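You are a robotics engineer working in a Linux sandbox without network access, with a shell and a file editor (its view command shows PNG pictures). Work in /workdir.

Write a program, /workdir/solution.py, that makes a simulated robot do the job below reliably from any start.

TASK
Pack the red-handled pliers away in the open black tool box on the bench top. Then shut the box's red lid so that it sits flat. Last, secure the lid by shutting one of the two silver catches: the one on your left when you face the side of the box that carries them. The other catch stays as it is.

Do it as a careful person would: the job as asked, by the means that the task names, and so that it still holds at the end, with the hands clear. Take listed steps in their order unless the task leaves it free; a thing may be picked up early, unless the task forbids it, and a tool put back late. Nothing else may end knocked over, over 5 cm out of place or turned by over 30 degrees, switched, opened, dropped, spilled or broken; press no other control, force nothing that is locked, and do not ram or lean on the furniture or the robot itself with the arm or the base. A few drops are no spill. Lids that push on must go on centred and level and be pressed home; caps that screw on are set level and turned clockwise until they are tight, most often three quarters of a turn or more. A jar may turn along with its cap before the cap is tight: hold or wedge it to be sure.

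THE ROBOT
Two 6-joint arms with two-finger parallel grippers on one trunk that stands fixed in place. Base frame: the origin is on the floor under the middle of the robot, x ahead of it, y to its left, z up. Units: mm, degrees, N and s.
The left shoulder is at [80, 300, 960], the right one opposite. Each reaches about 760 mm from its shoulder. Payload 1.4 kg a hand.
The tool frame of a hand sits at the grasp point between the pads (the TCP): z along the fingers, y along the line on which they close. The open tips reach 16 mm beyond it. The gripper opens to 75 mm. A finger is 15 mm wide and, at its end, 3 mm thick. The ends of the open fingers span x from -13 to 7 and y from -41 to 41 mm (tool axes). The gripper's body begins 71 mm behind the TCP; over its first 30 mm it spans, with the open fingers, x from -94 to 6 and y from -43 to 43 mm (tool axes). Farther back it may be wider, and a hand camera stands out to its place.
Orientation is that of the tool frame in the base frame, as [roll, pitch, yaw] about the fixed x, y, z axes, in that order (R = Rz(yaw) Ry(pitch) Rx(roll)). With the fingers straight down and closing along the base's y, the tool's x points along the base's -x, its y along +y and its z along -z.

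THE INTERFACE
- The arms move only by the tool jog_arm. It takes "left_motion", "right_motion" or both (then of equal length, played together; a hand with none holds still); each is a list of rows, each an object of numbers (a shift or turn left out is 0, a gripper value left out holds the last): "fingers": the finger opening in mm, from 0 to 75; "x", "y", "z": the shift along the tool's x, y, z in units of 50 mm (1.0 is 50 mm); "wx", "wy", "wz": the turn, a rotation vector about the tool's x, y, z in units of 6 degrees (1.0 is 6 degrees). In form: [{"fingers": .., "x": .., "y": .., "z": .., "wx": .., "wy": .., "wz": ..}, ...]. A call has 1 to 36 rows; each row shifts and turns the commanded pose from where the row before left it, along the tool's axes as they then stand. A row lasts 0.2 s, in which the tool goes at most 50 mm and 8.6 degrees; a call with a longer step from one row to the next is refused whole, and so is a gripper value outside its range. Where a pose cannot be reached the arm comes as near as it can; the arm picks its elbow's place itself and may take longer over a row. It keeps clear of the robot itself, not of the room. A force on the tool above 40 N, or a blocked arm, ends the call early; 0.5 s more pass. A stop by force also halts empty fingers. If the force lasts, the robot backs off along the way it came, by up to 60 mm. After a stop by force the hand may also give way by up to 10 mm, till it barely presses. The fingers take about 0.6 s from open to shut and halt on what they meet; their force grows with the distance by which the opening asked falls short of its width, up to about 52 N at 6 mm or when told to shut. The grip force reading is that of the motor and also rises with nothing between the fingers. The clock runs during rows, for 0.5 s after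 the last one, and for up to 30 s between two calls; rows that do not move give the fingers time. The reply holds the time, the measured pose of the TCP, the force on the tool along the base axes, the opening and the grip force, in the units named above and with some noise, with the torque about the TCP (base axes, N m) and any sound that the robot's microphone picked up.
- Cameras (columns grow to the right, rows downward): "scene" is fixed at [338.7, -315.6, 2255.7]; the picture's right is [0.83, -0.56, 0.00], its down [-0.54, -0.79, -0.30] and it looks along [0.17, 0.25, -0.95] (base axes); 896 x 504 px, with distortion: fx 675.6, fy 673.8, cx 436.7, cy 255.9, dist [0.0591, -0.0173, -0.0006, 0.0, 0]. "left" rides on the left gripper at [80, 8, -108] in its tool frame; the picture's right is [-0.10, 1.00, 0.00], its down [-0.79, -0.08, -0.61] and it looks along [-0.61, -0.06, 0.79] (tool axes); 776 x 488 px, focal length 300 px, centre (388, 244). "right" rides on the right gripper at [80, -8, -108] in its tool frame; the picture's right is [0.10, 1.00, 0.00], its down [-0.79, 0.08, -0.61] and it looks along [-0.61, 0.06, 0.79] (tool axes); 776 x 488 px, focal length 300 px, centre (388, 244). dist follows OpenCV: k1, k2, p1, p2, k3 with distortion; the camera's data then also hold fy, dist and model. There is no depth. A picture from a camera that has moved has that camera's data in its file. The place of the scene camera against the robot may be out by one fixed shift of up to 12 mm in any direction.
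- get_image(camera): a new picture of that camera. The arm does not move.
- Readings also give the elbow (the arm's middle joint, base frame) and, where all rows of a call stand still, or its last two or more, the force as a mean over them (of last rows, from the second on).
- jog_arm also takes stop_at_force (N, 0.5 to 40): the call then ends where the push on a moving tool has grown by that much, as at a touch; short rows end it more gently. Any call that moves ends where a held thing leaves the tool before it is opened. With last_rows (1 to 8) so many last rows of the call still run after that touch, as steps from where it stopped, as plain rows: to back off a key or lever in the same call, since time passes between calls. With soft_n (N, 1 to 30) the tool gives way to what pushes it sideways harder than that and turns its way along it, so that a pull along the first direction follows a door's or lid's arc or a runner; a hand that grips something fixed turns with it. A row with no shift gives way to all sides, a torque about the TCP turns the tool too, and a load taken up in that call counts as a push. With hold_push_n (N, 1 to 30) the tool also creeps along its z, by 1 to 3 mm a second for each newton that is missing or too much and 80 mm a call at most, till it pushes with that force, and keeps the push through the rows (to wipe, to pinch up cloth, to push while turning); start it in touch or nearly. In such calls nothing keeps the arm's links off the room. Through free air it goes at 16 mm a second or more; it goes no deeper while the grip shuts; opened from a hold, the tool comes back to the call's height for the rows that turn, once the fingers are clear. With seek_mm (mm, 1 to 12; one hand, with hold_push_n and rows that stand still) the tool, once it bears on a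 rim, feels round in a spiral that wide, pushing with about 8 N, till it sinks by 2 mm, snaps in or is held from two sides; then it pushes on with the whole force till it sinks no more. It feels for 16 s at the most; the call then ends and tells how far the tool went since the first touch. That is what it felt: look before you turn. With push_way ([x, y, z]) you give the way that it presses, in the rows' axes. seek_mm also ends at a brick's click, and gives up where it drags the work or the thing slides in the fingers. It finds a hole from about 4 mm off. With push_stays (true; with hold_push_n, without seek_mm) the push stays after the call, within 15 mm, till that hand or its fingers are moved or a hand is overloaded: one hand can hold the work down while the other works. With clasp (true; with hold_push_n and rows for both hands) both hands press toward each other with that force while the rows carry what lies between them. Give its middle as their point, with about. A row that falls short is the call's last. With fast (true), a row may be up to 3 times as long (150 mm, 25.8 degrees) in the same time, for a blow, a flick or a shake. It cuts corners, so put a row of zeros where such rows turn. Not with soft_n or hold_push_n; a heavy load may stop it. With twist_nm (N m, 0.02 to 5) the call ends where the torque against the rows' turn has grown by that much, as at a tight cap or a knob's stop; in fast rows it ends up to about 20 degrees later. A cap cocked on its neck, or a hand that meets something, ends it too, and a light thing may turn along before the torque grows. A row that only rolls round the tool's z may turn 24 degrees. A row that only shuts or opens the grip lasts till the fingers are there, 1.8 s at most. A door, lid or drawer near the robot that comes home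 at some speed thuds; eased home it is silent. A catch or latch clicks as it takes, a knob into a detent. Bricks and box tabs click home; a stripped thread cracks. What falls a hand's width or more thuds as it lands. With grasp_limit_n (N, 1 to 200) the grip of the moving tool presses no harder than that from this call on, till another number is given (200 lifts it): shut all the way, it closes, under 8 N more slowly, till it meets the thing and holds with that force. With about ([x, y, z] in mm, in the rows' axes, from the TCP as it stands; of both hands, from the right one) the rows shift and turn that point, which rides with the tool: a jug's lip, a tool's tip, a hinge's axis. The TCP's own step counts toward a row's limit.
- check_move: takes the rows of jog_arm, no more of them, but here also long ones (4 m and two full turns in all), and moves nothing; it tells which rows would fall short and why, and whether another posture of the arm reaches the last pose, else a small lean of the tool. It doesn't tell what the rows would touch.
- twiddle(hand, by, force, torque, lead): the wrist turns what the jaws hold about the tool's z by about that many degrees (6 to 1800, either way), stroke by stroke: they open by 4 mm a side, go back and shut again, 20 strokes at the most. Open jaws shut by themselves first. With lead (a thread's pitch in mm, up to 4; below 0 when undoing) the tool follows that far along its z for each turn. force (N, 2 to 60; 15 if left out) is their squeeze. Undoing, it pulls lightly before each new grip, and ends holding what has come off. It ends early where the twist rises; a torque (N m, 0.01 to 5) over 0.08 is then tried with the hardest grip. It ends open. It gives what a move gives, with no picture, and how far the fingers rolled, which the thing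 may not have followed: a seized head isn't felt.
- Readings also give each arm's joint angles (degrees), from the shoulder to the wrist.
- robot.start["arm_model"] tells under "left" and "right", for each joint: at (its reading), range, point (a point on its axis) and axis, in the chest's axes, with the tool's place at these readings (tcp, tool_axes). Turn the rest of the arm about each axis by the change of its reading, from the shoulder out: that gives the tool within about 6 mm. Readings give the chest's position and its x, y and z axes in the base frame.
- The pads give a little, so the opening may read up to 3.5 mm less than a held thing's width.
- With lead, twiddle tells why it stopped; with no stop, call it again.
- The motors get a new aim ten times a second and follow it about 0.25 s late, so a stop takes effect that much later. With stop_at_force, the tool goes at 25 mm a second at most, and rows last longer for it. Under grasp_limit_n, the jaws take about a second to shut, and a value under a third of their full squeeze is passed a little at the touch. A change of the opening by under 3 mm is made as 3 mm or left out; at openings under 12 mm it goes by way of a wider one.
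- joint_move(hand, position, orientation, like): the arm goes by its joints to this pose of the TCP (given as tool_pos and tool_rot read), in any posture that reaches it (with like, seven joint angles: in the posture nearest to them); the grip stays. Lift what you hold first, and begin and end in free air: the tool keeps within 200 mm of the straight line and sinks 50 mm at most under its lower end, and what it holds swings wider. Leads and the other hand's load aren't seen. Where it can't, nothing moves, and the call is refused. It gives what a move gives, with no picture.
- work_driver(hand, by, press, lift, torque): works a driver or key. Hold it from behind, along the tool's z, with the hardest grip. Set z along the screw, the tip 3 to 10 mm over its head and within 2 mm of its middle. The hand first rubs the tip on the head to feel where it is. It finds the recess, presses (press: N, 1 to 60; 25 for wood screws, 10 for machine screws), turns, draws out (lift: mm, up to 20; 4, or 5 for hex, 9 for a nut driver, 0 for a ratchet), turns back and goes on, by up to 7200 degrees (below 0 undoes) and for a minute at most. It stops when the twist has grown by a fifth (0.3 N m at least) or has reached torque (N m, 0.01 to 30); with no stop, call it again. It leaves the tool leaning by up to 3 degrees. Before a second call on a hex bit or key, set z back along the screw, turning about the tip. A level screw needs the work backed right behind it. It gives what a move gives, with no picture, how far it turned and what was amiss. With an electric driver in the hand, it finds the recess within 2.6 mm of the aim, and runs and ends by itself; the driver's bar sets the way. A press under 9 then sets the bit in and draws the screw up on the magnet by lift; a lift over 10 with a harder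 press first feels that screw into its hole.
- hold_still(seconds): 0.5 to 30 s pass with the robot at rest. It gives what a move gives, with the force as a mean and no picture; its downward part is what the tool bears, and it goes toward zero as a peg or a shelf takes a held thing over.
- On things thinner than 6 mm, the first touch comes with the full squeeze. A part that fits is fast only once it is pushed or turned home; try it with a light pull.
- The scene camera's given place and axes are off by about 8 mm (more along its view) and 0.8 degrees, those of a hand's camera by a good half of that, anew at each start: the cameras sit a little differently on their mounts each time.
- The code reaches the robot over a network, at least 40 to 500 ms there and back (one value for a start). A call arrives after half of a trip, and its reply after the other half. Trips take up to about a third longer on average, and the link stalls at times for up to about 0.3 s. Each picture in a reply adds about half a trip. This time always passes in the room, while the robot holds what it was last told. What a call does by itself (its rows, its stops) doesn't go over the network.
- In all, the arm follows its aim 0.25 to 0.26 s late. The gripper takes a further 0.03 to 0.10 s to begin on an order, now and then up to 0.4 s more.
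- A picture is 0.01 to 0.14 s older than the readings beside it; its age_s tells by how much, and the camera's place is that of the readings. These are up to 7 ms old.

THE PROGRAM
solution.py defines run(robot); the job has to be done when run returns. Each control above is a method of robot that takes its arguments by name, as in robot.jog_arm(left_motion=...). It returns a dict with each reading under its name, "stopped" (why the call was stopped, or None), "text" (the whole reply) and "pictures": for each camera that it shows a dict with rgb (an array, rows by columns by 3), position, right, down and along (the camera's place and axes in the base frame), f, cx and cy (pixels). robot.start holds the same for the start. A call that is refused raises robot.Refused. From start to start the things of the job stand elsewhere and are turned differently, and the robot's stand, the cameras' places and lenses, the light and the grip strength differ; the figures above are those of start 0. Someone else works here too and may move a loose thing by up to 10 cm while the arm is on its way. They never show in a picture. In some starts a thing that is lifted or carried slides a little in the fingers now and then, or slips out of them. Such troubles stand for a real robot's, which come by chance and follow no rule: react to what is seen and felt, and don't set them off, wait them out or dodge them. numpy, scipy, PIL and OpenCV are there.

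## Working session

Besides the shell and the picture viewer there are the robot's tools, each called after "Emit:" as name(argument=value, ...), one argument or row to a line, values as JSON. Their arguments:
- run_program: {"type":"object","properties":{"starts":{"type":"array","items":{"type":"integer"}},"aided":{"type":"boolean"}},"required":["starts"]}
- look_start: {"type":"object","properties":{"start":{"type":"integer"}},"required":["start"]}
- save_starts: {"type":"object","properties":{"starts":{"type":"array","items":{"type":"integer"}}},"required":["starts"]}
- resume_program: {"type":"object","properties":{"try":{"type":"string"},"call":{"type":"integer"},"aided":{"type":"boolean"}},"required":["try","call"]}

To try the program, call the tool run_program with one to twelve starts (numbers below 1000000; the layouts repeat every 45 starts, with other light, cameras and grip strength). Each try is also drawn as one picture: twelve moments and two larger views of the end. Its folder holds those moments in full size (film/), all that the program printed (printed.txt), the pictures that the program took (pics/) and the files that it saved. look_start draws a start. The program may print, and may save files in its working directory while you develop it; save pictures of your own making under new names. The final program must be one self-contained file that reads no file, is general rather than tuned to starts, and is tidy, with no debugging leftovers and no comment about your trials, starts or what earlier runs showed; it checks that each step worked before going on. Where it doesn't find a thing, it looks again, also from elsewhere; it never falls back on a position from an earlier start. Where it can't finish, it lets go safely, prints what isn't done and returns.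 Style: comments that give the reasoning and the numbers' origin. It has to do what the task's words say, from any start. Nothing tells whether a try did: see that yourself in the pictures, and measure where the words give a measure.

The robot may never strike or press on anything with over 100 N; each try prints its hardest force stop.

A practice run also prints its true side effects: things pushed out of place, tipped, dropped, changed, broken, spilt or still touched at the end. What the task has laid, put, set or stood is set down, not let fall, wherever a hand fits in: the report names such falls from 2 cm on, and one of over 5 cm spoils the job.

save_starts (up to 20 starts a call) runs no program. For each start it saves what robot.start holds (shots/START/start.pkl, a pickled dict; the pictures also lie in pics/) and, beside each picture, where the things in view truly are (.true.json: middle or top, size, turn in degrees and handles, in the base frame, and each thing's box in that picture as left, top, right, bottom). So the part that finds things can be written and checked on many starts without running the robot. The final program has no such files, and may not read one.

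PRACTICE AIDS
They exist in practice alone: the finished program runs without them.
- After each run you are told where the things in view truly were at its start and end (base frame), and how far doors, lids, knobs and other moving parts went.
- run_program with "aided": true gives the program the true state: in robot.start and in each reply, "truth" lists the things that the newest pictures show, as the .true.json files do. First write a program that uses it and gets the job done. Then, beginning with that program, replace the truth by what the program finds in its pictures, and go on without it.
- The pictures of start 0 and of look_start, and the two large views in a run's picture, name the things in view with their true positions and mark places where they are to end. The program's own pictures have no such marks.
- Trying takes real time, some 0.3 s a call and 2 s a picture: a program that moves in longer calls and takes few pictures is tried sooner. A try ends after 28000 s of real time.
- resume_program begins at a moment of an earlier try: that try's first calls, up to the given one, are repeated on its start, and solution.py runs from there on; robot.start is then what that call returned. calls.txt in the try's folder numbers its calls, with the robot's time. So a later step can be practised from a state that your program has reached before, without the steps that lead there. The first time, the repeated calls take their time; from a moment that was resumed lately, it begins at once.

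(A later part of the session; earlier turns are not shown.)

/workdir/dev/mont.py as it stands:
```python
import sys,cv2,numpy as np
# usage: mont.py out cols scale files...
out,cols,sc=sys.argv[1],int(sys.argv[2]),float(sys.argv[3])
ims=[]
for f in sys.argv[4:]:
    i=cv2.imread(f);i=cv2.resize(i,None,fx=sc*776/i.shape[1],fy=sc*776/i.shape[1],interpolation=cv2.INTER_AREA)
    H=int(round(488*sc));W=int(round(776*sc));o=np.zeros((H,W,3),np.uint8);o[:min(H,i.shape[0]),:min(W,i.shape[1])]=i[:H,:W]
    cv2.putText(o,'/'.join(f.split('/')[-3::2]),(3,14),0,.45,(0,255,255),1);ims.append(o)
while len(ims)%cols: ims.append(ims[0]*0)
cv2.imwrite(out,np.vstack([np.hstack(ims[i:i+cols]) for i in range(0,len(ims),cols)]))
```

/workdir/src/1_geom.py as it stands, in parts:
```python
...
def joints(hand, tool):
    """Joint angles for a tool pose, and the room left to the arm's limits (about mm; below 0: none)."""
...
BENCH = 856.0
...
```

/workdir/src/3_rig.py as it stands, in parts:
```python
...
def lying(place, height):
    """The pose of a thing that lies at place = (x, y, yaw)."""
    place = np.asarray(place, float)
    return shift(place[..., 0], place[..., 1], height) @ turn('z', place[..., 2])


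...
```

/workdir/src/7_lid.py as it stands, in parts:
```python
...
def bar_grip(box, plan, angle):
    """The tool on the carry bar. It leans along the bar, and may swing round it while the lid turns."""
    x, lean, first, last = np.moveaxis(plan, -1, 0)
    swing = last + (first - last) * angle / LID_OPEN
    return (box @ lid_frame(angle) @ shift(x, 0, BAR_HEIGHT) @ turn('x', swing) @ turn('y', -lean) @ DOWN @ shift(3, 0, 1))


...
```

```bash
cd /workdir && cat dev/hooks.py dev/x3.py dev/sim.py dev/base.py build.sh show.sh; ls runs
```

```text
# ======== DEV ONLY
import threading as _th,os as _os,pickle as _pk,time as _time
_t=_th.Timer(1500,lambda:(print('WATCHDOG',flush=True),_os._exit(3)));_t.daemon=True;_t.start()
np.set_printoptions(precision=1,suppress=True,linewidth=220)
def dbg(*a):
    with open('dbg.txt','a') as f: print(*a,file=f)
def _extra(l): return [x for x in l['text'].split('\n') if x and not x.startswith(('clock','left_','right_','chest','left joints','right joints','stopped'))]
class _Count:
    def __init__(s,r): s._r=r;s.start=r.start;s.n=0;s.truth=r.start.get('truth');s.np=0
    def __getattr__(s,k):
        f=getattr(s._r,k)
        def g(**kw):
            s.n+=1;r=f(**kw)
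            if 'truth' in r and r['truth']: s.truth=r['truth']
            return r
        return g
_ri=Rig.__init__
def _init(s,robot): _ri(s,_Count(robot))
Rig.__init__=_init
_jog=Rig.jog
def jog(s,hand,rows,**o):
    ok=_jog(s,hand,rows,**o);l=s.reading
    if not ok or _extra(l): dbg(f"   #{s.robot.n} {hand} STOP/TEXT",l['stopped'],_extra(l))
    return ok
Rig.jog=jog
_fol=Rig.follow
def follow(s,hand,path,pace=30,push=None,**o):
    ok=_fol(s,hand,path,pace,push,**o);l=s.reading;T=tool_pose(hand,path[-1])
    dbg(f"   #{s.robot.n} t={l['clock']:.0f} {hand[0]} to",T[:3,3],'err',s.tool(hand)[:3,3]-T[:3,3],'dq',s.angles(hand)-path[-1],'F',l[hand+'_wrist_force'],'w',l[hand+'_width'],'' if push is None else ('push',np.round(np.reshape(push,(-1,3))[-1]).tolist()))
    return ok
Rig.follow=follow
_gr=Rig.grip
def grip(s,hand,*a,**o):
    w=_gr(s,hand,*a,**o);dbg(f"   #{s.robot.n} grip {hand}",a,o,'->',w,s.reading[hand+'_grip_force']);return w
Rig.grip=grip
def _overlay(view,match):
    im=(255*(np.clip(view.rgb[...,::-1],0,255)/255.)**.75).astype(np.uint8);hid=view.hidden>0;im[hid]=im[hid]*.8+(40,0,0)
    if match is not None:
        P,o,k=match.visible()
        if len(P):
            u=view.pixels(carry(match.place(match.d),P));n=unit(view.pixels(carry(match.place(match.d),P+o))-u);off,st=match.edges(u,n,k,2)
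            for a,b,c in zip(u,off,st): cv2.circle(im,tuple((a*16).astype(int).tolist()),20,(0,255,0) if abs(b)<1.6 and c>.15 else (255,0,255) if c>.15 else (0,255,255),-1,cv2.LINE_AA,4)
    return im
_ms=[]
_ob=Belief.observe
def observe(s,*a,**k):
    m,b=_ob(s,*a,**k);_ms.append((m,b));return m,b
Belief.observe=observe
def _taken(s):
    t=[m for m,b in _ms if b is s.belief];return t[0] if t else (max([m for m,b in _ms],key=lambda m:m.found) if _ms else None)
_lk=Sight.look
def look(s,camera,*a,**k):
    _ms.clear();T0=s.tool(camera) if camera in SIDE else np.eye(4);B0=s.box
    v=_lk(s,camera,*a,**k);m=_taken(s);T1=s.tool(camera) if camera in SIDE else np.eye(4)
    dbg(f" #{s.robot.n} look {camera}",v.has_box,m and (int(m.found),m.seen,m.d),'tries',len(_ms),'box',s.belief.x[BOX],'tcp-in-box moved',(inverse(s.box)@T1)[:3,3]-(inverse(B0)@T0)[:3,3],s.belief.x[OFFSETS[camera]] if camera in SIDE else '')
    cv2.imwrite(f'v{s.robot.n:03d}_{camera}.jpg',_overlay(v,m));return v
Sight.look=look
_fp=Sight.find_pliers
def find_pliers(s,view,*a,**k):
    _ms.clear();ok=_fp(s,view,*a,**k);m=_taken(s)
    dbg(f" #{s.robot.n} pliers",ok,m and (int(m.found),m.seen),s.belief.x[PLIERS],[(t['centre'],t['yaw']) for t in (s.robot.truth or []) if t['name']=='pliers'])
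    cv2.imwrite(f'v{s.robot.n:03d}_pliers.jpg',_overlay(view,m));return ok
Sight.find_pliers=find_pliers
_lm=Rig.learn_mount
def learn_mount(s,hand,views):
    _ms.clear();ok=_lm(s,hand,views);m=_taken(s);dbg(' mount',hand,ok,int(m.found),m.seen,s.belief.x[MOUNT[hand]]);return ok
Rig.learn_mount=learn_mount
def snap(s,*cams):
    for c in cams:
        r=s.robot.get_image(camera=c);cv2.imwrite(f'v{s.robot.n:03d}_snap_{c}.jpg',r['pictures'][c]['rgb'][...,::-1])
    dbg(f' #{s.robot.n} truth',[(t['name'][-10:],t.get('now'),t['centre'],t.get('yaw'),t.get('tilt')) for t in (s.robot.truth or []) if 'centre' in t and ('box' in t['name'] or 'pliers' in t['name'])])
_st=Rig.settle
def settle(s,hand,tool,*a):
    n=s.robot.n;_st(s,hand,tool,*a);dbg(f'   #{s.robot.n} settle {s.robot.n-n}x err',s.tool(hand)[:3,3]-tool[:3,3])
Rig.settle=settle
def run(robot):
    m=Mover(robot);m.find_box()
    for h in ('right','left'):
        m.calibrate(h)
        if h=='right': m.park(h)
    h='left';o=bench_block(20)+room_blocks(m.box)+body_blocks(m.box)
    p,v=plan_lid(m.box,h,105,o);dbg('lid plan',p,v)
    m.grip(h,BAR_OPENING)
    m.travel(h,bar_grip(m.box,p,105)@shift(z=-60));m.look(h)
    T=bar_grip(m.box,p,105)@shift(z=3);m.line(h,T);m.settle(h,T)
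    m.grip(h,0,25)
    m.follow(h,joints(h,bar_grip(m.box,p,np.linspace(105,-5,23)))[0],6)
    m.lid=0;m.grip(h,0);m.look('scene');snap(m)
    g='right';qh=m.angles(h)
    c,w=plan_catch(m.box,g,o+lid_block(m.box,0)+catch_block(m.box,RIGHT_CATCH)+arm_blocks(h,m.angles(h)));dbg('catch plan',c,w)
    m.grip(g,0)
    m.travel(g,catch_touch(m.box,c,90,-20)@shift(z=-60));m.look(g)
    T=catch_touch(m.box,c,90,-20);m.line(g,T);snap(m,g)
    m.follow(g,[joints(g,catch_touch(m.box,c,b))[0] for b in np.linspace(90,0,13)],6);snap(m,g)
    y=m.box[:3,1];q=joints(g,catch_touch(m.box,c,0))[0]
    for f in (5,10,15,20,25,30,35):
        m.follow(h,[qh],10,push=-.5*f*y+(0,0,-.7*f))
        m.follow(g,[q],6,push=f*y);snap(m,g)
    for f in (20,10,0):
        m.follow(g,[q],10,push=f*y);m.follow(h,[qh],10,push=-.5*f*y+(0,0,-.7*f))
    m.line(g,catch_touch(m.box,c,0)@shift(z=-50));snap(m,g,'scene')
    m.grip(h,BAR_OPENING);m.line(h,m.tool(h)@shift(z=-60));m.catch=0;m.park(h);m.park(g);m.look('scene');snap(m)
# kinematic dry run of solution.py: rows move an ideal arm; pictures are the start's
import sys,os,pickle,json,time,numpy as np
os.makedirs('/tmp/dry',exist_ok=True);os.chdir('/tmp/dry');open('dbg.txt','w')
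exec(open('/workdir/solution.py').read())
class Dry:
    Refused=RuntimeError
    def __init__(s,n):
        s.start=pickle.load(open(f'/workdir/shots/{n}/start.pkl','rb'));s.start['truth']=json.load(open(f'/workdir/shots/{n}/pics/000_scene.true.json'))['things'];s.r=dict(s.start,stopped=None,text='');s.n=0
    def T(s,h):
        T=shift(*s.r[h+'_tool_pos']);T[:3,:3]=Rotation.from_euler('xyz',s.r[h+'_tool_rot'],degrees=True).as_matrix();return T
    def jog_arm(s,**k):
        s.n+=1;assert s.n<3000
        for h in SIDE:
            T=s.T(h);rows=k.get(h+'_motion',[]);assert len(rows)<=36
            for r in rows:
                d=np.array([r.get(a,0) for a in('x','y','z','wx','wy','wz')])*(50,50,50,6,6,6);assert length(d[:3])<=50 and length(d[3:])<=8.6,d
                T=T@displacement(d);s.r[h+'_width']=r.get('fingers',s.r[h+'_width'])
            s.r[h+'_tool_pos']=T[:3,3].tolist();s.r[h+'_tool_rot']=Rotation.from_matrix(T[:3,:3]).as_euler('xyz',degrees=True).tolist();s.r['clock']+=.2*len(rows)
        return dict(s.r)
    def hold_still(s,**k): return dict(s.r)
    def get_image(s,camera):
        s.n+=1;assert s.n<3000;p=dict(s.start['pictures'][camera])
        if camera in SIDE:
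            T0=shift(*s.start[camera+'_tool_pos']);T0[:3,:3]=Rotation.from_euler('xyz',s.start[camera+'_tool_rot'],degrees=True).as_matrix()
            C=s.T(camera)@inverse(T0)@given_pose(p);p.update(position=C[:3,3],right=C[:3,0],down=C[:3,1],along=C[:3,2],rgb=0*p['rgb']+100)
        return dict(pictures={camera:p},stopped=None,text='')
Mover.calibrate=lambda s,h:None
for n in sys.argv[1:]:
    t=time.time();run(Dry(int(n)));print(n,'dry ok',round(time.time()-t,1))
import glob,os,pickle,json,time,sys
for _f in sorted(glob.glob('/workdir/src/*.py')): exec(compile(open(_f).read(),_f,'exec'))
np.set_printoptions(precision=1,suppress=True,linewidth=200)
def truebox(things):
    lid=[x for x in things if x['name']=='tool box lid'][0]
    ax=-np.array(lid['axis']); yaw=np.degrees(np.arctan2(ax[1],ax[0]))
    cs=[x for x in things if x['name']=='tool box left catch']
    if cs:
        d=np.array(lid['pivot'])-cs[0]['pivot'];y2=np.degrees(np.arctan2(d[1],d[0])-np.arctan2(214,112));yaw=(yaw+y2)/2
    p=np.array(lid['pivot'])-carry(turn('z',yaw),[(0,106,123)])[0];return np.r_[p[:2],yaw]
def truepliers(things):
    T=[x for x in things if x['name']=='pliers']
    return np.r_[T[0]['centre'][:2],T[0]['yaw']] if T else None
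def things(s): return json.load(open(f'/workdir/shots/{s}/pics/000_scene.true.json'))['things']
def wrap(d): d=np.array(d,float);d[2]=(d[2]+180)%360-180;return d
class Fake:
    def __init__(s,n):
        s.start=pickle.load(open(f'/workdir/shots/{n}/start.pkl','rb'));s.start['truth']=things(n);s.start.setdefault('stopped',None);s.start.setdefault('text','');s.n=0
    def __getattr__(s,k):
        def f(**kw):
            s.n+=1;return s.start
        return f
def overlay(view,match,sc=1):
    im=cv2.resize((255*(view.rgb[...,::-1]/255.)**.75).astype(np.uint8),None,fx=sc,fy=sc,interpolation=cv2.INTER_CUBIC)
    hid=cv2.resize(view.hidden,None,fx=sc,fy=sc,interpolation=cv2.INTER_NEAREST)>0;im[hid]=im[hid]*.7+(60,0,0)
    P,o,k=match.visible()
    if len(P):
        u=view.pixels(carry(match.place(match.d),P));n=unit(view.pixels(carry(match.place(match.d),P+o))-u);off,st=match.edges(u,n,k,2)
        for a,b,c in zip(u,off,st): cv2.circle(im,tuple((((a+.5)*sc-.5)*16).astype(int).tolist()),20,(0,255,0) if abs(b)<1.6 and c>.15 else (255,0,255) if c>.15 else (0,255,255),-1,cv2.LINE_AA,4)
    return im
#!/bin/bash
# ./build.sh            -> final solution.py ; ./build.sh dev [script] -> with dev hooks
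cd /workdir
cat src/*.py > solution.py
if [ "$1" = dev ]; then cat dev/hooks.py $2 >> solution.py; fi
python3 -m py_compile solution.py && rm -rf __pycache__ && wc -l solution.py
#!/bin/bash
# show.sh run from-pattern [width]
f=/workdir/runs/$1/dbg.txt; n=$(grep -n -m1 "$2" $f | cut -d: -f1)
tail -n +${n:-1} $f | sed -e 's/, None, None//g' -e "s/('tool box'[^)]*),*//" -e "s/('ight catch[^)]*),*//" -e 's/dq \[[^]]*\]//' -e 's/, array([^)]*)//' -e 's/  */ /g' -e 's/\.0\([],]\)/\1/g' | cut -c1-${3:-150}
003_start0
004_start0
005_start11
005_start4
005_start5
006_start11
006_start4
006_start5
007_start15
007_start3
007_start4
008_start12
008_start9
009_start12
009_start9
```

```bash
cd /workdir && ./show.sh 009_start9 "catch plan" 230; ls runs/009_start9 runs/009_start9/film; cat runs/009_start9/printed.txt | head -30
```

```text
catch plan [75.8 72.9 69.5 71.4 82.4] 52.44804195877181
 #29 grip right (0,) {} -> 0.0 38.9
 #30 t=89 r to [ 567.5 -185.1 927.9] err [0.2 0. 2.3] F [-13.3, 3, 0.8] w 0.0 
 #31 look right True (71, 77) tries 1 box [672.6 44.1 5.1] tcp-in-box moved [ 3.5 -0.6 0.8] [-1.8 0.5 0.1 1.8 1.7 -0.5]
 #32 t=92 r to [ 573.2 -129.7 910.2] err [-0.5 -0.3 -2.4] F [5.4, -1.9, -0.4] w 0.0 
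 #33 truth [('pliers', None, [591, -258, 868], -106, 1), ('ol box lid', -0, [670, 65, 1026]), ('left catch', 90, [575, -87, 939]), ]
 #34 t=97 r to [ 570. -104. 994.4] err [ 2.1 -3.8 -6.2] F [7.4, -1.9, -0.7] w 0.0 
 #35 truth [('pliers', None, [591, -258, 868], -106, 1), ('ol box lid', -0, [670, 65, 1026]), ('left catch', 3.6, [573, -66, 985]), ]
 #36 t=100 l to [ 626.9 42.4 1033.6] err [ 7.5 -6.6 41.1] F [-2.3, 1.9, 8.2] w 13.5 ('push', [0, -2, -4])
 #37 t=102 r to [ 570. -104. 994.4] err [ 1.7 -1.7 -6.4] F [5.7, -5.2, -1.4] w 0.0 ('push', [-0, 5, 0])
 #38 truth [('pliers', None, [591, -258, 868], -106, 1), ('ol box lid', -0, [670, 65, 1026]), ('left catch', 3.4, [573, -66, 985]), ]
 #39 left STOP/TEXT stopped in row 6 (left hand): the arm was blocked; the commanded pose is now the measured one ['stops so far: 1']
 #39 t=104 l to [ 626.9 42.4 1033.6] err [ 7.3 -4.8 42.6] F [-3, 1.1, 2.6] w 13.5 ('push', [0, -5, -7])
 #40 right STOP/TEXT None ['stops so far: 1']
 #40 t=106 r to [ 570. -104. 994.4] err [ 2.6 -1.8 -7. ] F [-3.4, -4.7, -1.7] w 0.0 ('push', [-1, 10, 0])
 #41 truth [('pliers', None, [591, -258, 868], -106, 1), ('ol box lid', -0, [670, 65, 1026]), ('left catch', 3.4, [573, -66, 985]), ]
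 #42 left STOP/TEXT stopped in row 17 (left hand): the arm was blocked; the commanded pose is now the measured one ['stops so far: 2']
 #42 t=111 l to [ 626.9 42.4 1033.6] err [ 3.8 -3.5 31. ] F [-5.1, 1.8, -3.5] w 13.5 ('push', [1, -7, -10])
 #43 right STOP/TEXT None ['stops so far: 2']
 #43 t=113 r to [ 570. -104. 994.4] err [ 3.2 -1.7 -8.4] F [2.7, -4.6, 0.2] w 0.0 ('push', [-1, 15, 0])
 #44 truth [('pliers', None, [591, -258, 868], -106, 1), ('ol box lid', -0, [669, 65, 1026]), ('left catch', 3.4, [572, -66, 985]), ]
 #45 left STOP/TEXT stopped in row 19 (left hand): the arm was blocked; the commanded pose is now the measured one ['stops so far: 3']
 #45 t=118 l to [ 626.9 42.4 1033.6] err [ 5.5 -4.4 32.6] F [-3.8, 1, 1.4] w 13.5 ('push', [1, -10, -14])
 #46 right STOP/TEXT None ['stops so far: 3']
 #46 t=120 r to [ 570. -104. 994.4] err [ 3.7 -1.1 -9.1] F [-4.3, -3.7, -0.5] w 0.0 ('push', [-2, 20, 0])
 #47 truth [('pliers', None, [591, -258, 868], -106, 1), ('ol box lid', -0, [669, 65, 1026]), ('left catch', 3.4, [572, -66, 985]), ]
 #48 left STOP/TEXT stopped in row 22 (left hand): the arm was blocked; the commanded pose is now the measured one ['stops so far: 4']
 #48 t=126 l to [ 626.9 42.4 1033.6] err [ 0.7 -2.8 26.7] F [-7.3, 3.9, -4.5] w 13.5 ('push', [1, -12, -18])
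 #49 right STOP/TEXT None ['stops so far: 4']
 #49 t=128 r to [ 570. -104. 994.4] err [ 5.2 -1.8 -9.6] F [-5.7, -4, -1.3] w 0.0 ('push', [-2, 25, 0])
 #50 truth [('pliers', None, [591, -258, 868], -106, 1), ('ol box lid', -0, [670, 65, 1026]), ('left catch', 3.4, [573, -66, 985]), ]
 #51 left STOP/TEXT stopped in row 24 (left hand): the arm was blocked; the commanded pose is now the measured one ['stops so far: 5']
 #51 t=134 l to [ 626.9 42.4 1033.6] err [ 5.2 -8.4 25.1] F [-4, 2.9, -1.3] w 13.5 ('push', [1, -15, -21])
 #52 right STOP/TEXT None ['stops so far: 5']
 #52 t=136 r to [ 570. -104. 994.4] err [ 7.3 -5. -10. ] F [0.8, -4.4, 0.2] w 0.0 ('push', [-3, 30, 0])
 #53 truth [('pliers', None, [591, -258, 868], -106, 1), ('ol box lid', -0, [672, 61, 1026]), ('left catch', 3.4, [574, -70, 985]), ]
 #54 left STOP/TEXT stopped in row 25 (left hand): the arm was blocked; the commanded pose is now the measured one ['stops so far: 6']
 #54 t=141 l to [ 626.9 42.4 1033.6] err [ 11.1 -13. 34.8] F [-7, 4, -4.9] w 13.5 ('push', [2, -17, -24])
 #55 right STOP/TEXT None ['stops so far: 6']
 #55 t=143 r to [ 570. -104. 994.4] err [ 8.1 -6. -9.5] F [-2, -4.8, 0.3] w 0.0 ('push', [-3, 35, 0])
 #56 truth [('pliers', None, [591, -258, 868], -106, 1), ('ol box lid', -0, [672, 58, 1026]), ('left catch', 3.4, [573, -71, 985]), ]
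 #57 right STOP/TEXT None ['stops so far: 6']
 #57 t=146 r to [ 570. -104. 994.4] err [ 17.2 -38.2 -20.9] F [0.6, -0.6, 0] w 0.0 ('push', [-2, 20, 0])
 #58 left STOP/TEXT stopped in row 19 (left hand): the arm was blocked; the commanded pose is now the measured one ['stops so far: 7']
 #58 t=151 l to [ 626.9 42.4 1033.6] err [ 5. -13.9 28.1] F [-5.7, 2.4, -2.8] w 13.5 ('push', [1, -10, -14])
 #59 right STOP/TEXT None ['stops so far: 7']
 #59 t=153 r to [ 570. -104. 994.4] err [ 28. -72.4 -24.8] F [1.9, 0.3, -2.5] w 0.0 ('push', [-1, 10, 0])
 #60 left STOP/TEXT None ['stops so far: 7']
 #60 t=156 l to [ 626.9 42.4 1033.6] err [ 7.7 -17.2 33.7] F [0.5, 1.9, 9] w 13.8 ('push', [0, -5, -7])
 #61 right STOP/TEXT None ['stops so far: 7']
 #61 t=158 r to [ 570. -104. 994.4] err [ 36.9 -110.4 -23.4] F [4.1, 0.3, 0.2] w 0.0 ('push', [-0, 0, 0])
 #62 left STOP/TEXT None ['stops so far: 7']
 #62 t=161 l to [ 626.9 42.4 1033.6] err [ 12.9 -13.5 40.8] F [-1.9, -0.7, 0.8] w 13.8 ('push', [0, 0, -0])
 #63 right STOP/TEXT None ['stops so far: 7']
 #63 t=166 r to [ 558.4 -152.2 1001. ] err [ 22.2 -108.6 -23.5] F [-1.6, 1, -1.8] w 0.0 
 #65 truth [('pliers', None, [591, -258, 868], -106, 1), ('ol box lid', -0, [670, 55, 1026]), ('left catch', 3.6, [571, -75, 985]), ]
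 #66 left STOP/TEXT None ['stops so far: 7']
 #66 grip left (38,) {} -> 37.3 0.1
 #67 left STOP/TEXT None ['stops so far: 7']
 #67 t=171 l to [ 587.9 45.6 1102.3] err [ 2.7 -3.6 40.7] F [-9.9, 6, -4.5] w 37.5 
 #68 left STOP/TEXT None ['stops so far: 7']
 #68 t=175 l to [ 270. 340. 1010.] err [1.7 2. 0.3] F [3.1, -0.1, 2.3] w 37.5 
 #69 right STOP/TEXT None ['stops so far: 7']
 #69 t=179 r to [ 270. -340. 1010.] err [-20. -9.9 -9.2] F [2.3, -1.1, 1.9] w 0.0 
 #70 look scene True (137, 191) tries 8 box [672.9 34.1 4.2] tcp-in-box moved [ 0.3 -1.1 0. ] 
 #70 truth [('pliers', None, [591, -258, 868], -106, 1), ('ol box lid', -0, [669, 56, 1026]), ('left catch', 3.6, [569, -74, 985])]
runs/009_start9:
calls.txt
dbg.txt
film
film.png
pics
printed.txt
solution.py
v001_scene.jpg
v004_scene.jpg
v007_right.jpg
v009_right.jpg
v011_right.jpg
v015_left.jpg
v017_left.jpg
v019_left.jpg
v022_left.jpg
v028_scene.jpg
v031_right.jpg
v033_snap_right.jpg
v035_snap_right.jpg
v038_snap_right.jpg
v041_snap_right.jpg
v044_snap_right.jpg
v047_snap_right.jpg
v050_snap_right.jpg
v053_snap_right.jpg
v056_snap_right.jpg
v064_snap_right.jpg
v065_snap_scene.jpg
v070_scene.jpg

runs/009_start9/film:
00_0s.png
01_7s.png
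02_20s.png
03_37s.png
04_63s.png
05_77s.png
06_97s.png
07_111s.png
08_134s.png
09_151s.png
10_175s.png
11_180s.png
```

```bash
cd /workdir && grep -i heard runs/009_start12/dbg.txt runs/009_start9/dbg.txt runs/008*/dbg.txt; python3 -c "
import json
t=json.load(open('shots/9/pics/000_scene.true.json'))
for x in t['things']:
    if 'box' in x['name'] or 'pliers' in x['name']: print(x)
print({k:v for k,v in t.items() if k!='things'})
"
```

```text
runs/009_start12/dbg.txt:   #33 left STOP/TEXT None ['heard: thud']
runs/009_start9/dbg.txt:   #26 left STOP/TEXT None ['heard: thud']
runs/008_start12/dbg.txt:   #42 left STOP/TEXT None ['heard: thud']
runs/008_start9/dbg.txt:   #41 left STOP/TEXT None ['heard: thud']
{'name': 'pliers', 'centre': [591.0, -258.0, 868.0], 'size': [173.0, 40.0, 16.0], 'yaw': -106.0, 'tilt': 1, 'foot_top_z': [858.0, 877.0], 'handles': [[610.0, -221.0, 867.0]], 'box': [474, 357, 490, 452]}
{'name': 'tool box', 'top': [667.0, 71.0, 863.0], 'size': [380.0, 188.0], 'yaw': 7.0}
{'name': 'tool box lid', 'centre': [645.0, 245.0, 1078.0], 'handles': [[639.0, 289.0, 1062.0], [645.0, 241.0, 1193.0]], 'moves': 'turns', 'axis': [-0.99, -0.13, 0.0], 'pivot': [654.0, 176.0, 983.0], 'now': 105.0, 'shut_open': [0.0, 105.0], 'box': [393, 45, 653, 180]}
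{'name': 'tool box left catch', 'centre': [574.0, -85.0, 939.0], 'handles': [[577.0, -111.0, 936.0]], 'moves': 'turns', 'axis': [0.99, 0.13, 0.0], 'pivot': [570.0, -50.0, 951.0], 'now': 90.0, 'shut_open': [0.0, 90.0], 'box': [461, 291, 485, 329]}
{'name': 'tool box', 'centre': [667.0, 71.0, 921.0], 'size': [400.0, 208.0, 123.0], 'yaw': 7.0, 'tilt': 0, 'foot_top_z': [860.0, 983.0], 'box': [408, 153, 642, 300]}
{'time_s': 0.0}
```

```bash
cd /workdir/runs/009_start9 && python3 ../../dev/mont.py /tmp/m.png 2 1.0 v033_snap_right.jpg v035_snap_right.jpg v053_snap_right.jpg v064_snap_right.jpg; grep -v "^ *$" calls.txt | tail -5; cat printed.txt | head
```

```text
66 167.6 s jog_arm
67 170.8 s jog_arm
68 175.1 s jog_arm
69 179.3 s jog_arm
70 179.4 s get_image
```

View /tmp/m.png

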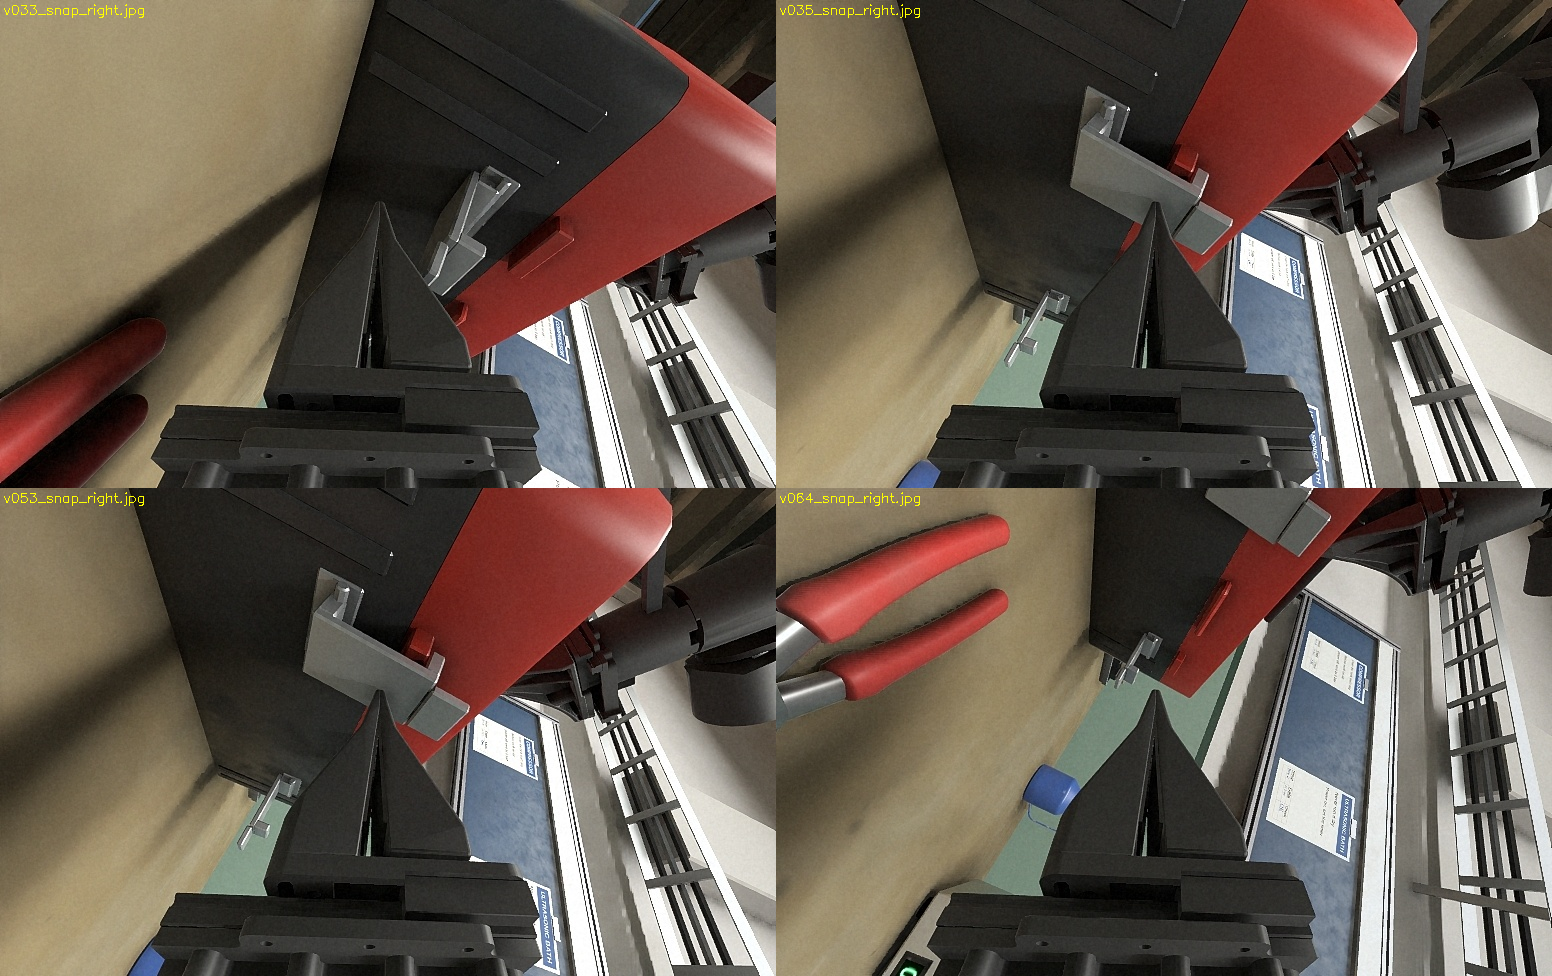

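```bash
cd /workdir/runs/009_start9 && ls pics | head -40; python3 -c "
import cv2,numpy as np,glob
fs=sorted(glob.glob('pics/*right.png'));print(fs)
out=[]
for f,(x,y) in zip([fs[i] for i in (-10,-9,-3)],[(400,150),(280,70),(280,70)]):
    im=cv2.imread(f);c=im[y:y+200,x:x+200];c=(255*(c/255.)**.7).astype(np.uint8);out.append(cv2.resize(c,None,fx=3,fy=3,interpolation=cv2.INTER_CUBIC))
cv2.imwrite('/tmp/m.png',np.hstack(out))
"
```

```text
000_left.json
000_left.png
000_right.json
000_right.png
000_scene.json
000_scene.png
001_scene.json
001_scene.png
005_scene.json
005_scene.png
009_right.json
009_right.png
012_right.json
012_right.png
014_right.json
014_right.png
020_left.json
020_left.png
023_left.json
023_left.png
026_left.json
026_left.png
030_left.json
030_left.png
038_scene.json
038_scene.png
042_right.json
042_right.png
044_right.json
044_right.png
047_right.json
047_right.png
050_right.json
050_right.png
054_right.json
054_right.png
058_right.json
058_right.png
062_right.json
062_right.png
['pics/000_right.png', 'pics/009_right.png', 'pics/012_right.png', 'pics/014_right.png', 'pics/042_right.png', 'pics/044_right.png', 'pics/047_right.png', 'pics/050_right.png', 'pics/054_right.png', 'pics/058_right.png', 'pics/062_right.png', 'pics/066_right.png', 'pics/070_right.png', 'pics/074_right.png', 'pics/084_right.png']
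```

View /tmp/m.png

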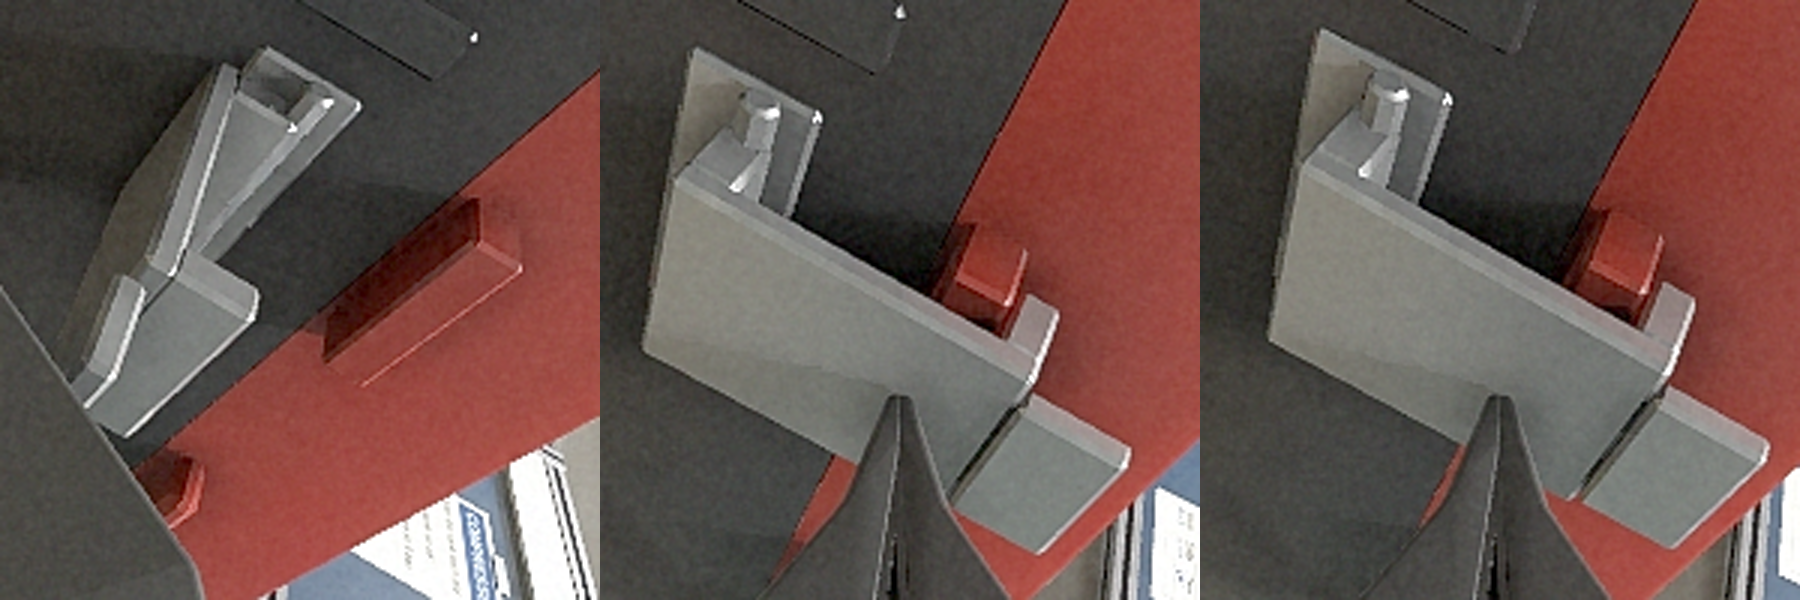

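```bash
cd /workdir && ./show.sh 009_start9 "lid plan" 250 | head -20; ./show.sh 009_start12 "lid plan" 200 | head -30
```

```text
lid plan [-45. 49.1 7.6 -25.5] 25.96548215259808
 #20 grip left (38,) {} -> 38.1 0.0
 #21 t=63 l to [ 554.3 297.6 1053.7] err [0.1 0.8 1. ] F [0.5, 0.9, 1.4] w 38.1 
 #22 look left True (97, 119) tries 1 box [673.1 50.3 5.7] tcp-in-box moved [-2.3 1.9 -2.3] [ 1.5 0.2 -1.6 -2.1 -1. 0.2]
 #23 t=66 l to [ 607.9 259.4 1059. ] err [-0.4 0.3 1.7] F [-5, -1.1, 0.9] w 38.1 
 #23 settle 0x err [-0.4 0.3 1.7]
 #24 grip left (0, 25) {} -> 13.8 23.1
 #26 left STOP/TEXT None ['heard: thud']
 #26 t=80 l to [ 628. 37.3 1055.7] err [ -7.3 8.3 -38.4] F [10.6, -3.3, 2] w 13.8 
 #27 grip left (0,) {} -> 13.5 56.2
 #28 look scene True (109, 158) tries 8 box [675.6 45.4 5.2] tcp-in-box moved [-2.2 -1.2 0. ] 
 #28 truth [('pliers', None, [591, -258, 868], -106, 1), ('ol box lid', -0, [670, 65, 1026]), ('left catch', 90, [575, -87, 939]), ]
catch plan [75.8 72.9 69.5 71.4 82.4] 52.44804195877181
 #29 grip right (0,) {} -> 0.0 38.9
 #30 t=89 r to [ 567.5 -185.1 927.9] err [0.2 0. 2.3] F [-13.3, 3, 0.8] w 0.0 
 #31 look right True (71, 77) tries 1 box [672.6 44.1 5.1] tcp-in-box moved [ 3.5 -0.6 0.8] [-1.8 0.5 0.1 1.8 1.7 -0.5]
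 #32 t=92 r to [ 573.2 -129.7 910.2] err [-0.5 -0.3 -2.4] F [5.4, -1.9, -0.4] w 0.0 
 #33 truth [('pliers', None, [591, -258, 868], -106, 1), ('ol box lid', -0, [670, 65, 1026]), ('left catch', 90, [575, -87, 939]), ]
 #34 t=97 r to [ 570. -104. 994.4] err [ 2.1 -3.8 -6.2] F [7.4, -1.9, -0.7] w 0.0 
 #35 truth [('pliers', None, [591, -258, 868], -106, 1), ('ol box lid', -0, [670, 65, 1026]), ('left catch', 3.6, [573, -66, 985]), ]
lid plan [-45. 48.1 18.1 -18.1] 31.001347679733026
 #26 grip left (38,) {} -> 38.1 0.1
 #27 t=77 l to [ 586.8 409.4 1060.4] err [-0.4 1.4 1.8] F [-5.9, -2.8, 1.2] w 38.1 
 #28 look left True (82, 104) tries 1 box [684.2 156. 1.5] tcp-in-box moved [1.2 1.4 0.7] [-0.9 0.7 -0.5 1.6 0.9 0.2]
 #29 t=80 l to [ 634.5 369.2 1058.1] err [-1.5 -0.5 1.4] F [-6.1, -2.4, 0.1] w 38.1 
 #30 settle 1x err [ 0.5 0.4 -0.1]
 #31 grip left (0, 25) {} -> 13.6 22.6
 #33 left STOP/TEXT None ['heard: thud']
 #33 t=96 l to [ 638.2 146.6 1055.6] err [2.7 5.8 9.6] F [-6.5, 3.1, -2.5] w 13.6 
 #34 grip left (0,) {} -> 13.3 52.2
 #35 look scene False (86, 177) tries 8 box [684.2 156. 1.5] tcp-in-box moved [0. 0. 0.] 
 #35 truth [('pliers', None, [640, -130, 868], -17, 1), ('ol box lid', -0, [683, 141, 1026]), ('left catch', 90, [572, 1, 939]), ]
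catch plan [79.8 71.9 73.4 83.3 94.3] 54.213233503644894
 #36 grip right (0,) {} -> 0.0 40.0
 #37 t=106 r to [566.2 -67.7 929. ] err [ 0.4 -0.8 2.3] F [-3.2, -1.2, -0.6] w 0.0 
 #38 look right True (72, 81) tries 1 box [684.3 156.3 1.5] tcp-in-box moved [-0.1 -0.7 0.4] [ 1.4 0.2 -0.2 -1.3 1.7 1.2]
 #39 t=110 r to [574.9 -11. 910.4] err [-0.6 -1.5 1.1] F [-7.2, -2, 0.3] w 0.0 
 #40 truth [('pliers', None, [640, -130, 868], -17, 1), ('ol box lid', -0, [683, 141, 1026]), ('left catch', 90, [572, 1, 939]), ]
 #41 t=115 r to [574.8 14.4 992.2] err [ 2.4 -2.3 1.9] F [-6, -2.9, 1.1] w 0.0 
 #42 truth [('pliers', None, [640, -130, 868], -17, 1), ('ol box lid', -0, [683, 141, 1026]), ('left catch', 4, [572, 21, 985]), ]
 #43 t=118 l to [ 641. 152.4 1065.2] err [-0. -1.2 -0.9] F [-2, 2.6, 2.5] w 13.3 ('push', [0, -2, -4])
 #44 t=120 r to [574.8 14.4 992.2] err [ 1.2 -0.5 2.2] F [-1.2, -5.8, 0.6] w 0.0 ('push', [-0, 5, 0])
 #45 truth [('pliers', None, [640, -130, 868], -17, 1), ('ol box lid', -0, [683, 141, 1026]), ('left catch', 3.2, [572, 22, 986]), ]
 #46 t=122 l to [ 641. 152.4 1065.2] err [-0.5 -2.4 -1.9] F [1, 4.3, 7.3] w 13.3 ('push', [0, -5, -7])
 #47 t=125 r to [574.8 14.4 992.2] err [0.2 1.3 2.4] F [2.3, -9, 0.5] w 0.0 ('push', [-0, 10, 0])
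 #48 truth [('pliers', None, [640, -130, 868], -17, 1), ('ol box lid', -0, [683, 141, 1026]), ('left catch', 2.7, [572, 22, 986]), ]
 #49 t=128 l to [ 641. 152.4 1065.2] err [-0.8 -4. -3.6] F [-5, 8.5, 5.7] w 13.3 ('push', [0, -7, -10])
 #50 t=130 r to [574.8 14.4 992.2] err [-0.2 2.8 2.8] F [1.9, -12.2, 0.7] w 0.0 ('push', [-0, 15, 0])
 #51 truth [('pliers', None, [640, -130, 868], -17, 1), ('ol box lid', -0, [683, 141, 1026]), ('left catch', 2.4, [572, 22, 986]), ]
 #52 left STOP/TEXT stopped in row 7 (left hand): the arm was blocked; the commanded pose is now the measured one ['stops so far: 1']
```

View /workdir/runs/009_start9/film.png

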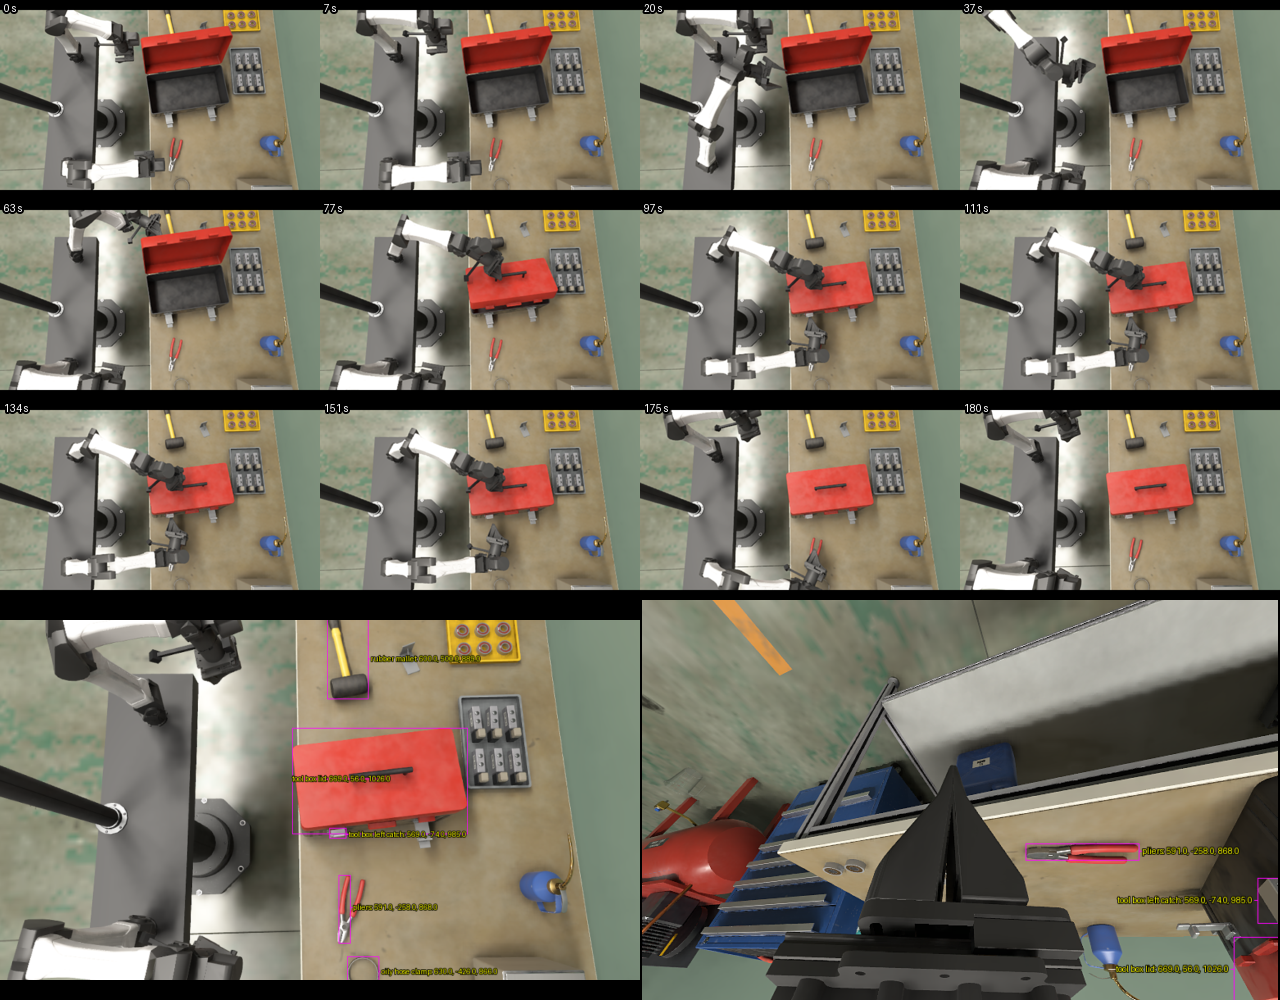

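```bash
cd /workdir && grep -E "^ +#(23|26|36|39|42|57|59|61|63|69) t=" runs/009_start9/dbg.txt; python3 - <<'E'
exec(open('/workdir/dev/base.py').read())
box=lying((673.1,50.3,5.7),BENCH);p=np.array([-45,49.1,7.6,-25.5])
for a in np.linspace(105,-5,12): print(round(a),*joints('left',bar_grip(box,p,a)))
E
```

```text
   #23 t=66 l to [ 607.9  259.4 1059. ] err [-0.4  0.3  1.7] dq [-0.  -0.3  0.   0.3  0.   0. ] F [-5.0, -1.1, 0.9] w 38.1 
   #26 t=80 l to [ 628.    37.3 1055.7] err [ -7.3   8.3 -38.4] dq [-0.4  3.1 -1.1  4.7 -0.1 -1.1] F [10.6, -3.3, 2.0] w 13.8 
   #36 t=100 l to [ 626.9   42.4 1033.6] err [ 7.5 -6.6 41.1] dq [ 0.3 -0.  -5.3 -1.8  0.1 -0.7] F [-2.3, 1.9, 8.2] w 13.5 ('push', [0.0, -2.0, -4.0])
   #39 t=104 l to [ 626.9   42.4 1033.6] err [ 7.3 -4.8 42.6] dq [ 0.3 -1.9 -1.8 -3.4  0.6 -0.7] F [-3.0, 1.1, 2.6] w 13.5 ('push', [0.0, -5.0, -7.0])
   #42 t=111 l to [ 626.9   42.4 1033.6] err [ 3.8 -3.5 31. ] dq [ 0.5 -4.9  5.6 -6.   1.1 -0.9] F [-5.1, 1.8, -3.5] w 13.5 ('push', [1.0, -7.0, -10.0])
   #57 t=146 r to [ 570.  -104.   994.4] err [ 17.2 -38.2 -20.9] dq [-4.   0.7  1.8 -0.2  3.5 -0.5] F [0.6, -0.6, 0.0] w 0.0 ('push', [-2.0, 20.0, 0.0])
   #59 t=153 r to [ 570.  -104.   994.4] err [ 28.  -72.4 -24.8] dq [-7.6  0.6  2.3 -0.1  4.9 -1.4] F [1.9, 0.3, -2.5] w 0.0 ('push', [-1.0, 10.0, 0.0])
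   #61 t=158 r to [ 570.  -104.   994.4] err [  36.9 -110.4  -23.4] dq [-11.5  -0.3   3.2  -0.7   6.4  -1.8] F [4.1, 0.3, 0.2] w 0.0 ('push', [-0.0, 0.0, 0.0])
   #63 t=166 r to [ 558.4 -152.2 1001. ] err [  22.2 -108.6  -23.5] dq [-11.8  -2.3   7.1  -5.6   7.2   1.1] F [-1.6, 1.0, -1.8] w 0.0 
   #69 t=179 r to [ 270. -340. 1010.] err [-20.   -9.9  -9.2] dq [-1.7 -4.3  5.3 -1.   6.6 15.2] F [2.3, -1.1, 1.9] w 0.0 
105 [-11.9  33.8 105.8 -56.7  43.3 100.8] 42.74739444693893
95 [-10.1  28.5 102.9 -41.9  44.7  90.8] 72.65241497928169
85 [ -7.6  24.9  98.5 -27.8  47.5  81.5] 100.63040030478312
75 [ -4.5  23.   92.9 -14.9  51.6  73.1] 125.61312012511172
65 [-1.  22.6 86.6 -3.6 56.6 65.9] 147.27015190830684
55 [ 2.9 23.5 79.7  6.3 62.3 59.7] 165.7942994194034
45 [ 7.  25.6 72.5 14.9 68.6 54.5] 181.63020511223786
35 [11.1 28.8 64.8 22.5 75.  49.9] 179.54783088323006
25 [15.1 32.9 56.7 29.5 81.6 45.9] 143.39463558521447
15 [18.8 38.1 47.9 36.1 88.  42.4] 90.74576655508167
5 [22.2 44.6 37.5 43.  94.2 39.1] 44.19861753334931
-5 [ 25.2  54.5  21.   52.6 100.2  36.1] 4.07315474855568
```

```bash
cd /workdir/runs/009_start9 && python3 - <<'E'
import cv2,numpy as np,json
a=cv2.imread('pics/038_scene.png');b=cv2.imread('film/06_97s.png');c=cv2.imread('film/05_77s.png');d=cv2.imread('film/07_111s.png');print(a.shape,b.shape)
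def cr(i):
    i=cv2.resize(i,(896,504));return cv2.resize(i[20:320,180:620],None,fx=1.8,fy=1.8,interpolation=cv2.INTER_CUBIC)
cv2.imwrite('/tmp/m.png',np.vstack([np.hstack([cr(c),cr(a)]),np.hstack([cr(b),cr(d)])]))
print(json.load(open('pics/038_scene.json')))
E
sed -n 24,40p calls.txt
```

```text
(504, 896, 3) (400, 640, 3)
{'position': [498.6, -187.0, 2010.5], 'right': [0.9998, -0.0178, 0.0], 'down': [-0.0175, -0.9817, -0.1895], 'along': [0.0034, 0.1894, -0.9819], 'f': 586.9, 'cx': 436.7, 'cy': 255.9, 'fy': 585.5, 'dist': [0.0591, -0.0173, -0.0006, 0.0, 0], 'model': 'radial', 'age_s': 0.119}
24 69.1 s jog_arm
25 77.0 s jog_arm
26 80.0 s jog_arm
27 81.2 s jog_arm
28 81.4 s get_image
29 85.3 s jog_arm
30 88.9 s jog_arm
31 89.1 s get_image
32 92.0 s jog_arm
33 92.2 s get_image
34 96.9 s jog_arm
35 97.0 s get_image
36 99.5 s jog_arm
37 101.6 s jog_arm
38 101.7 s get_image
39 104.1 s jog_arm
40 106.2 s jog_arm
```

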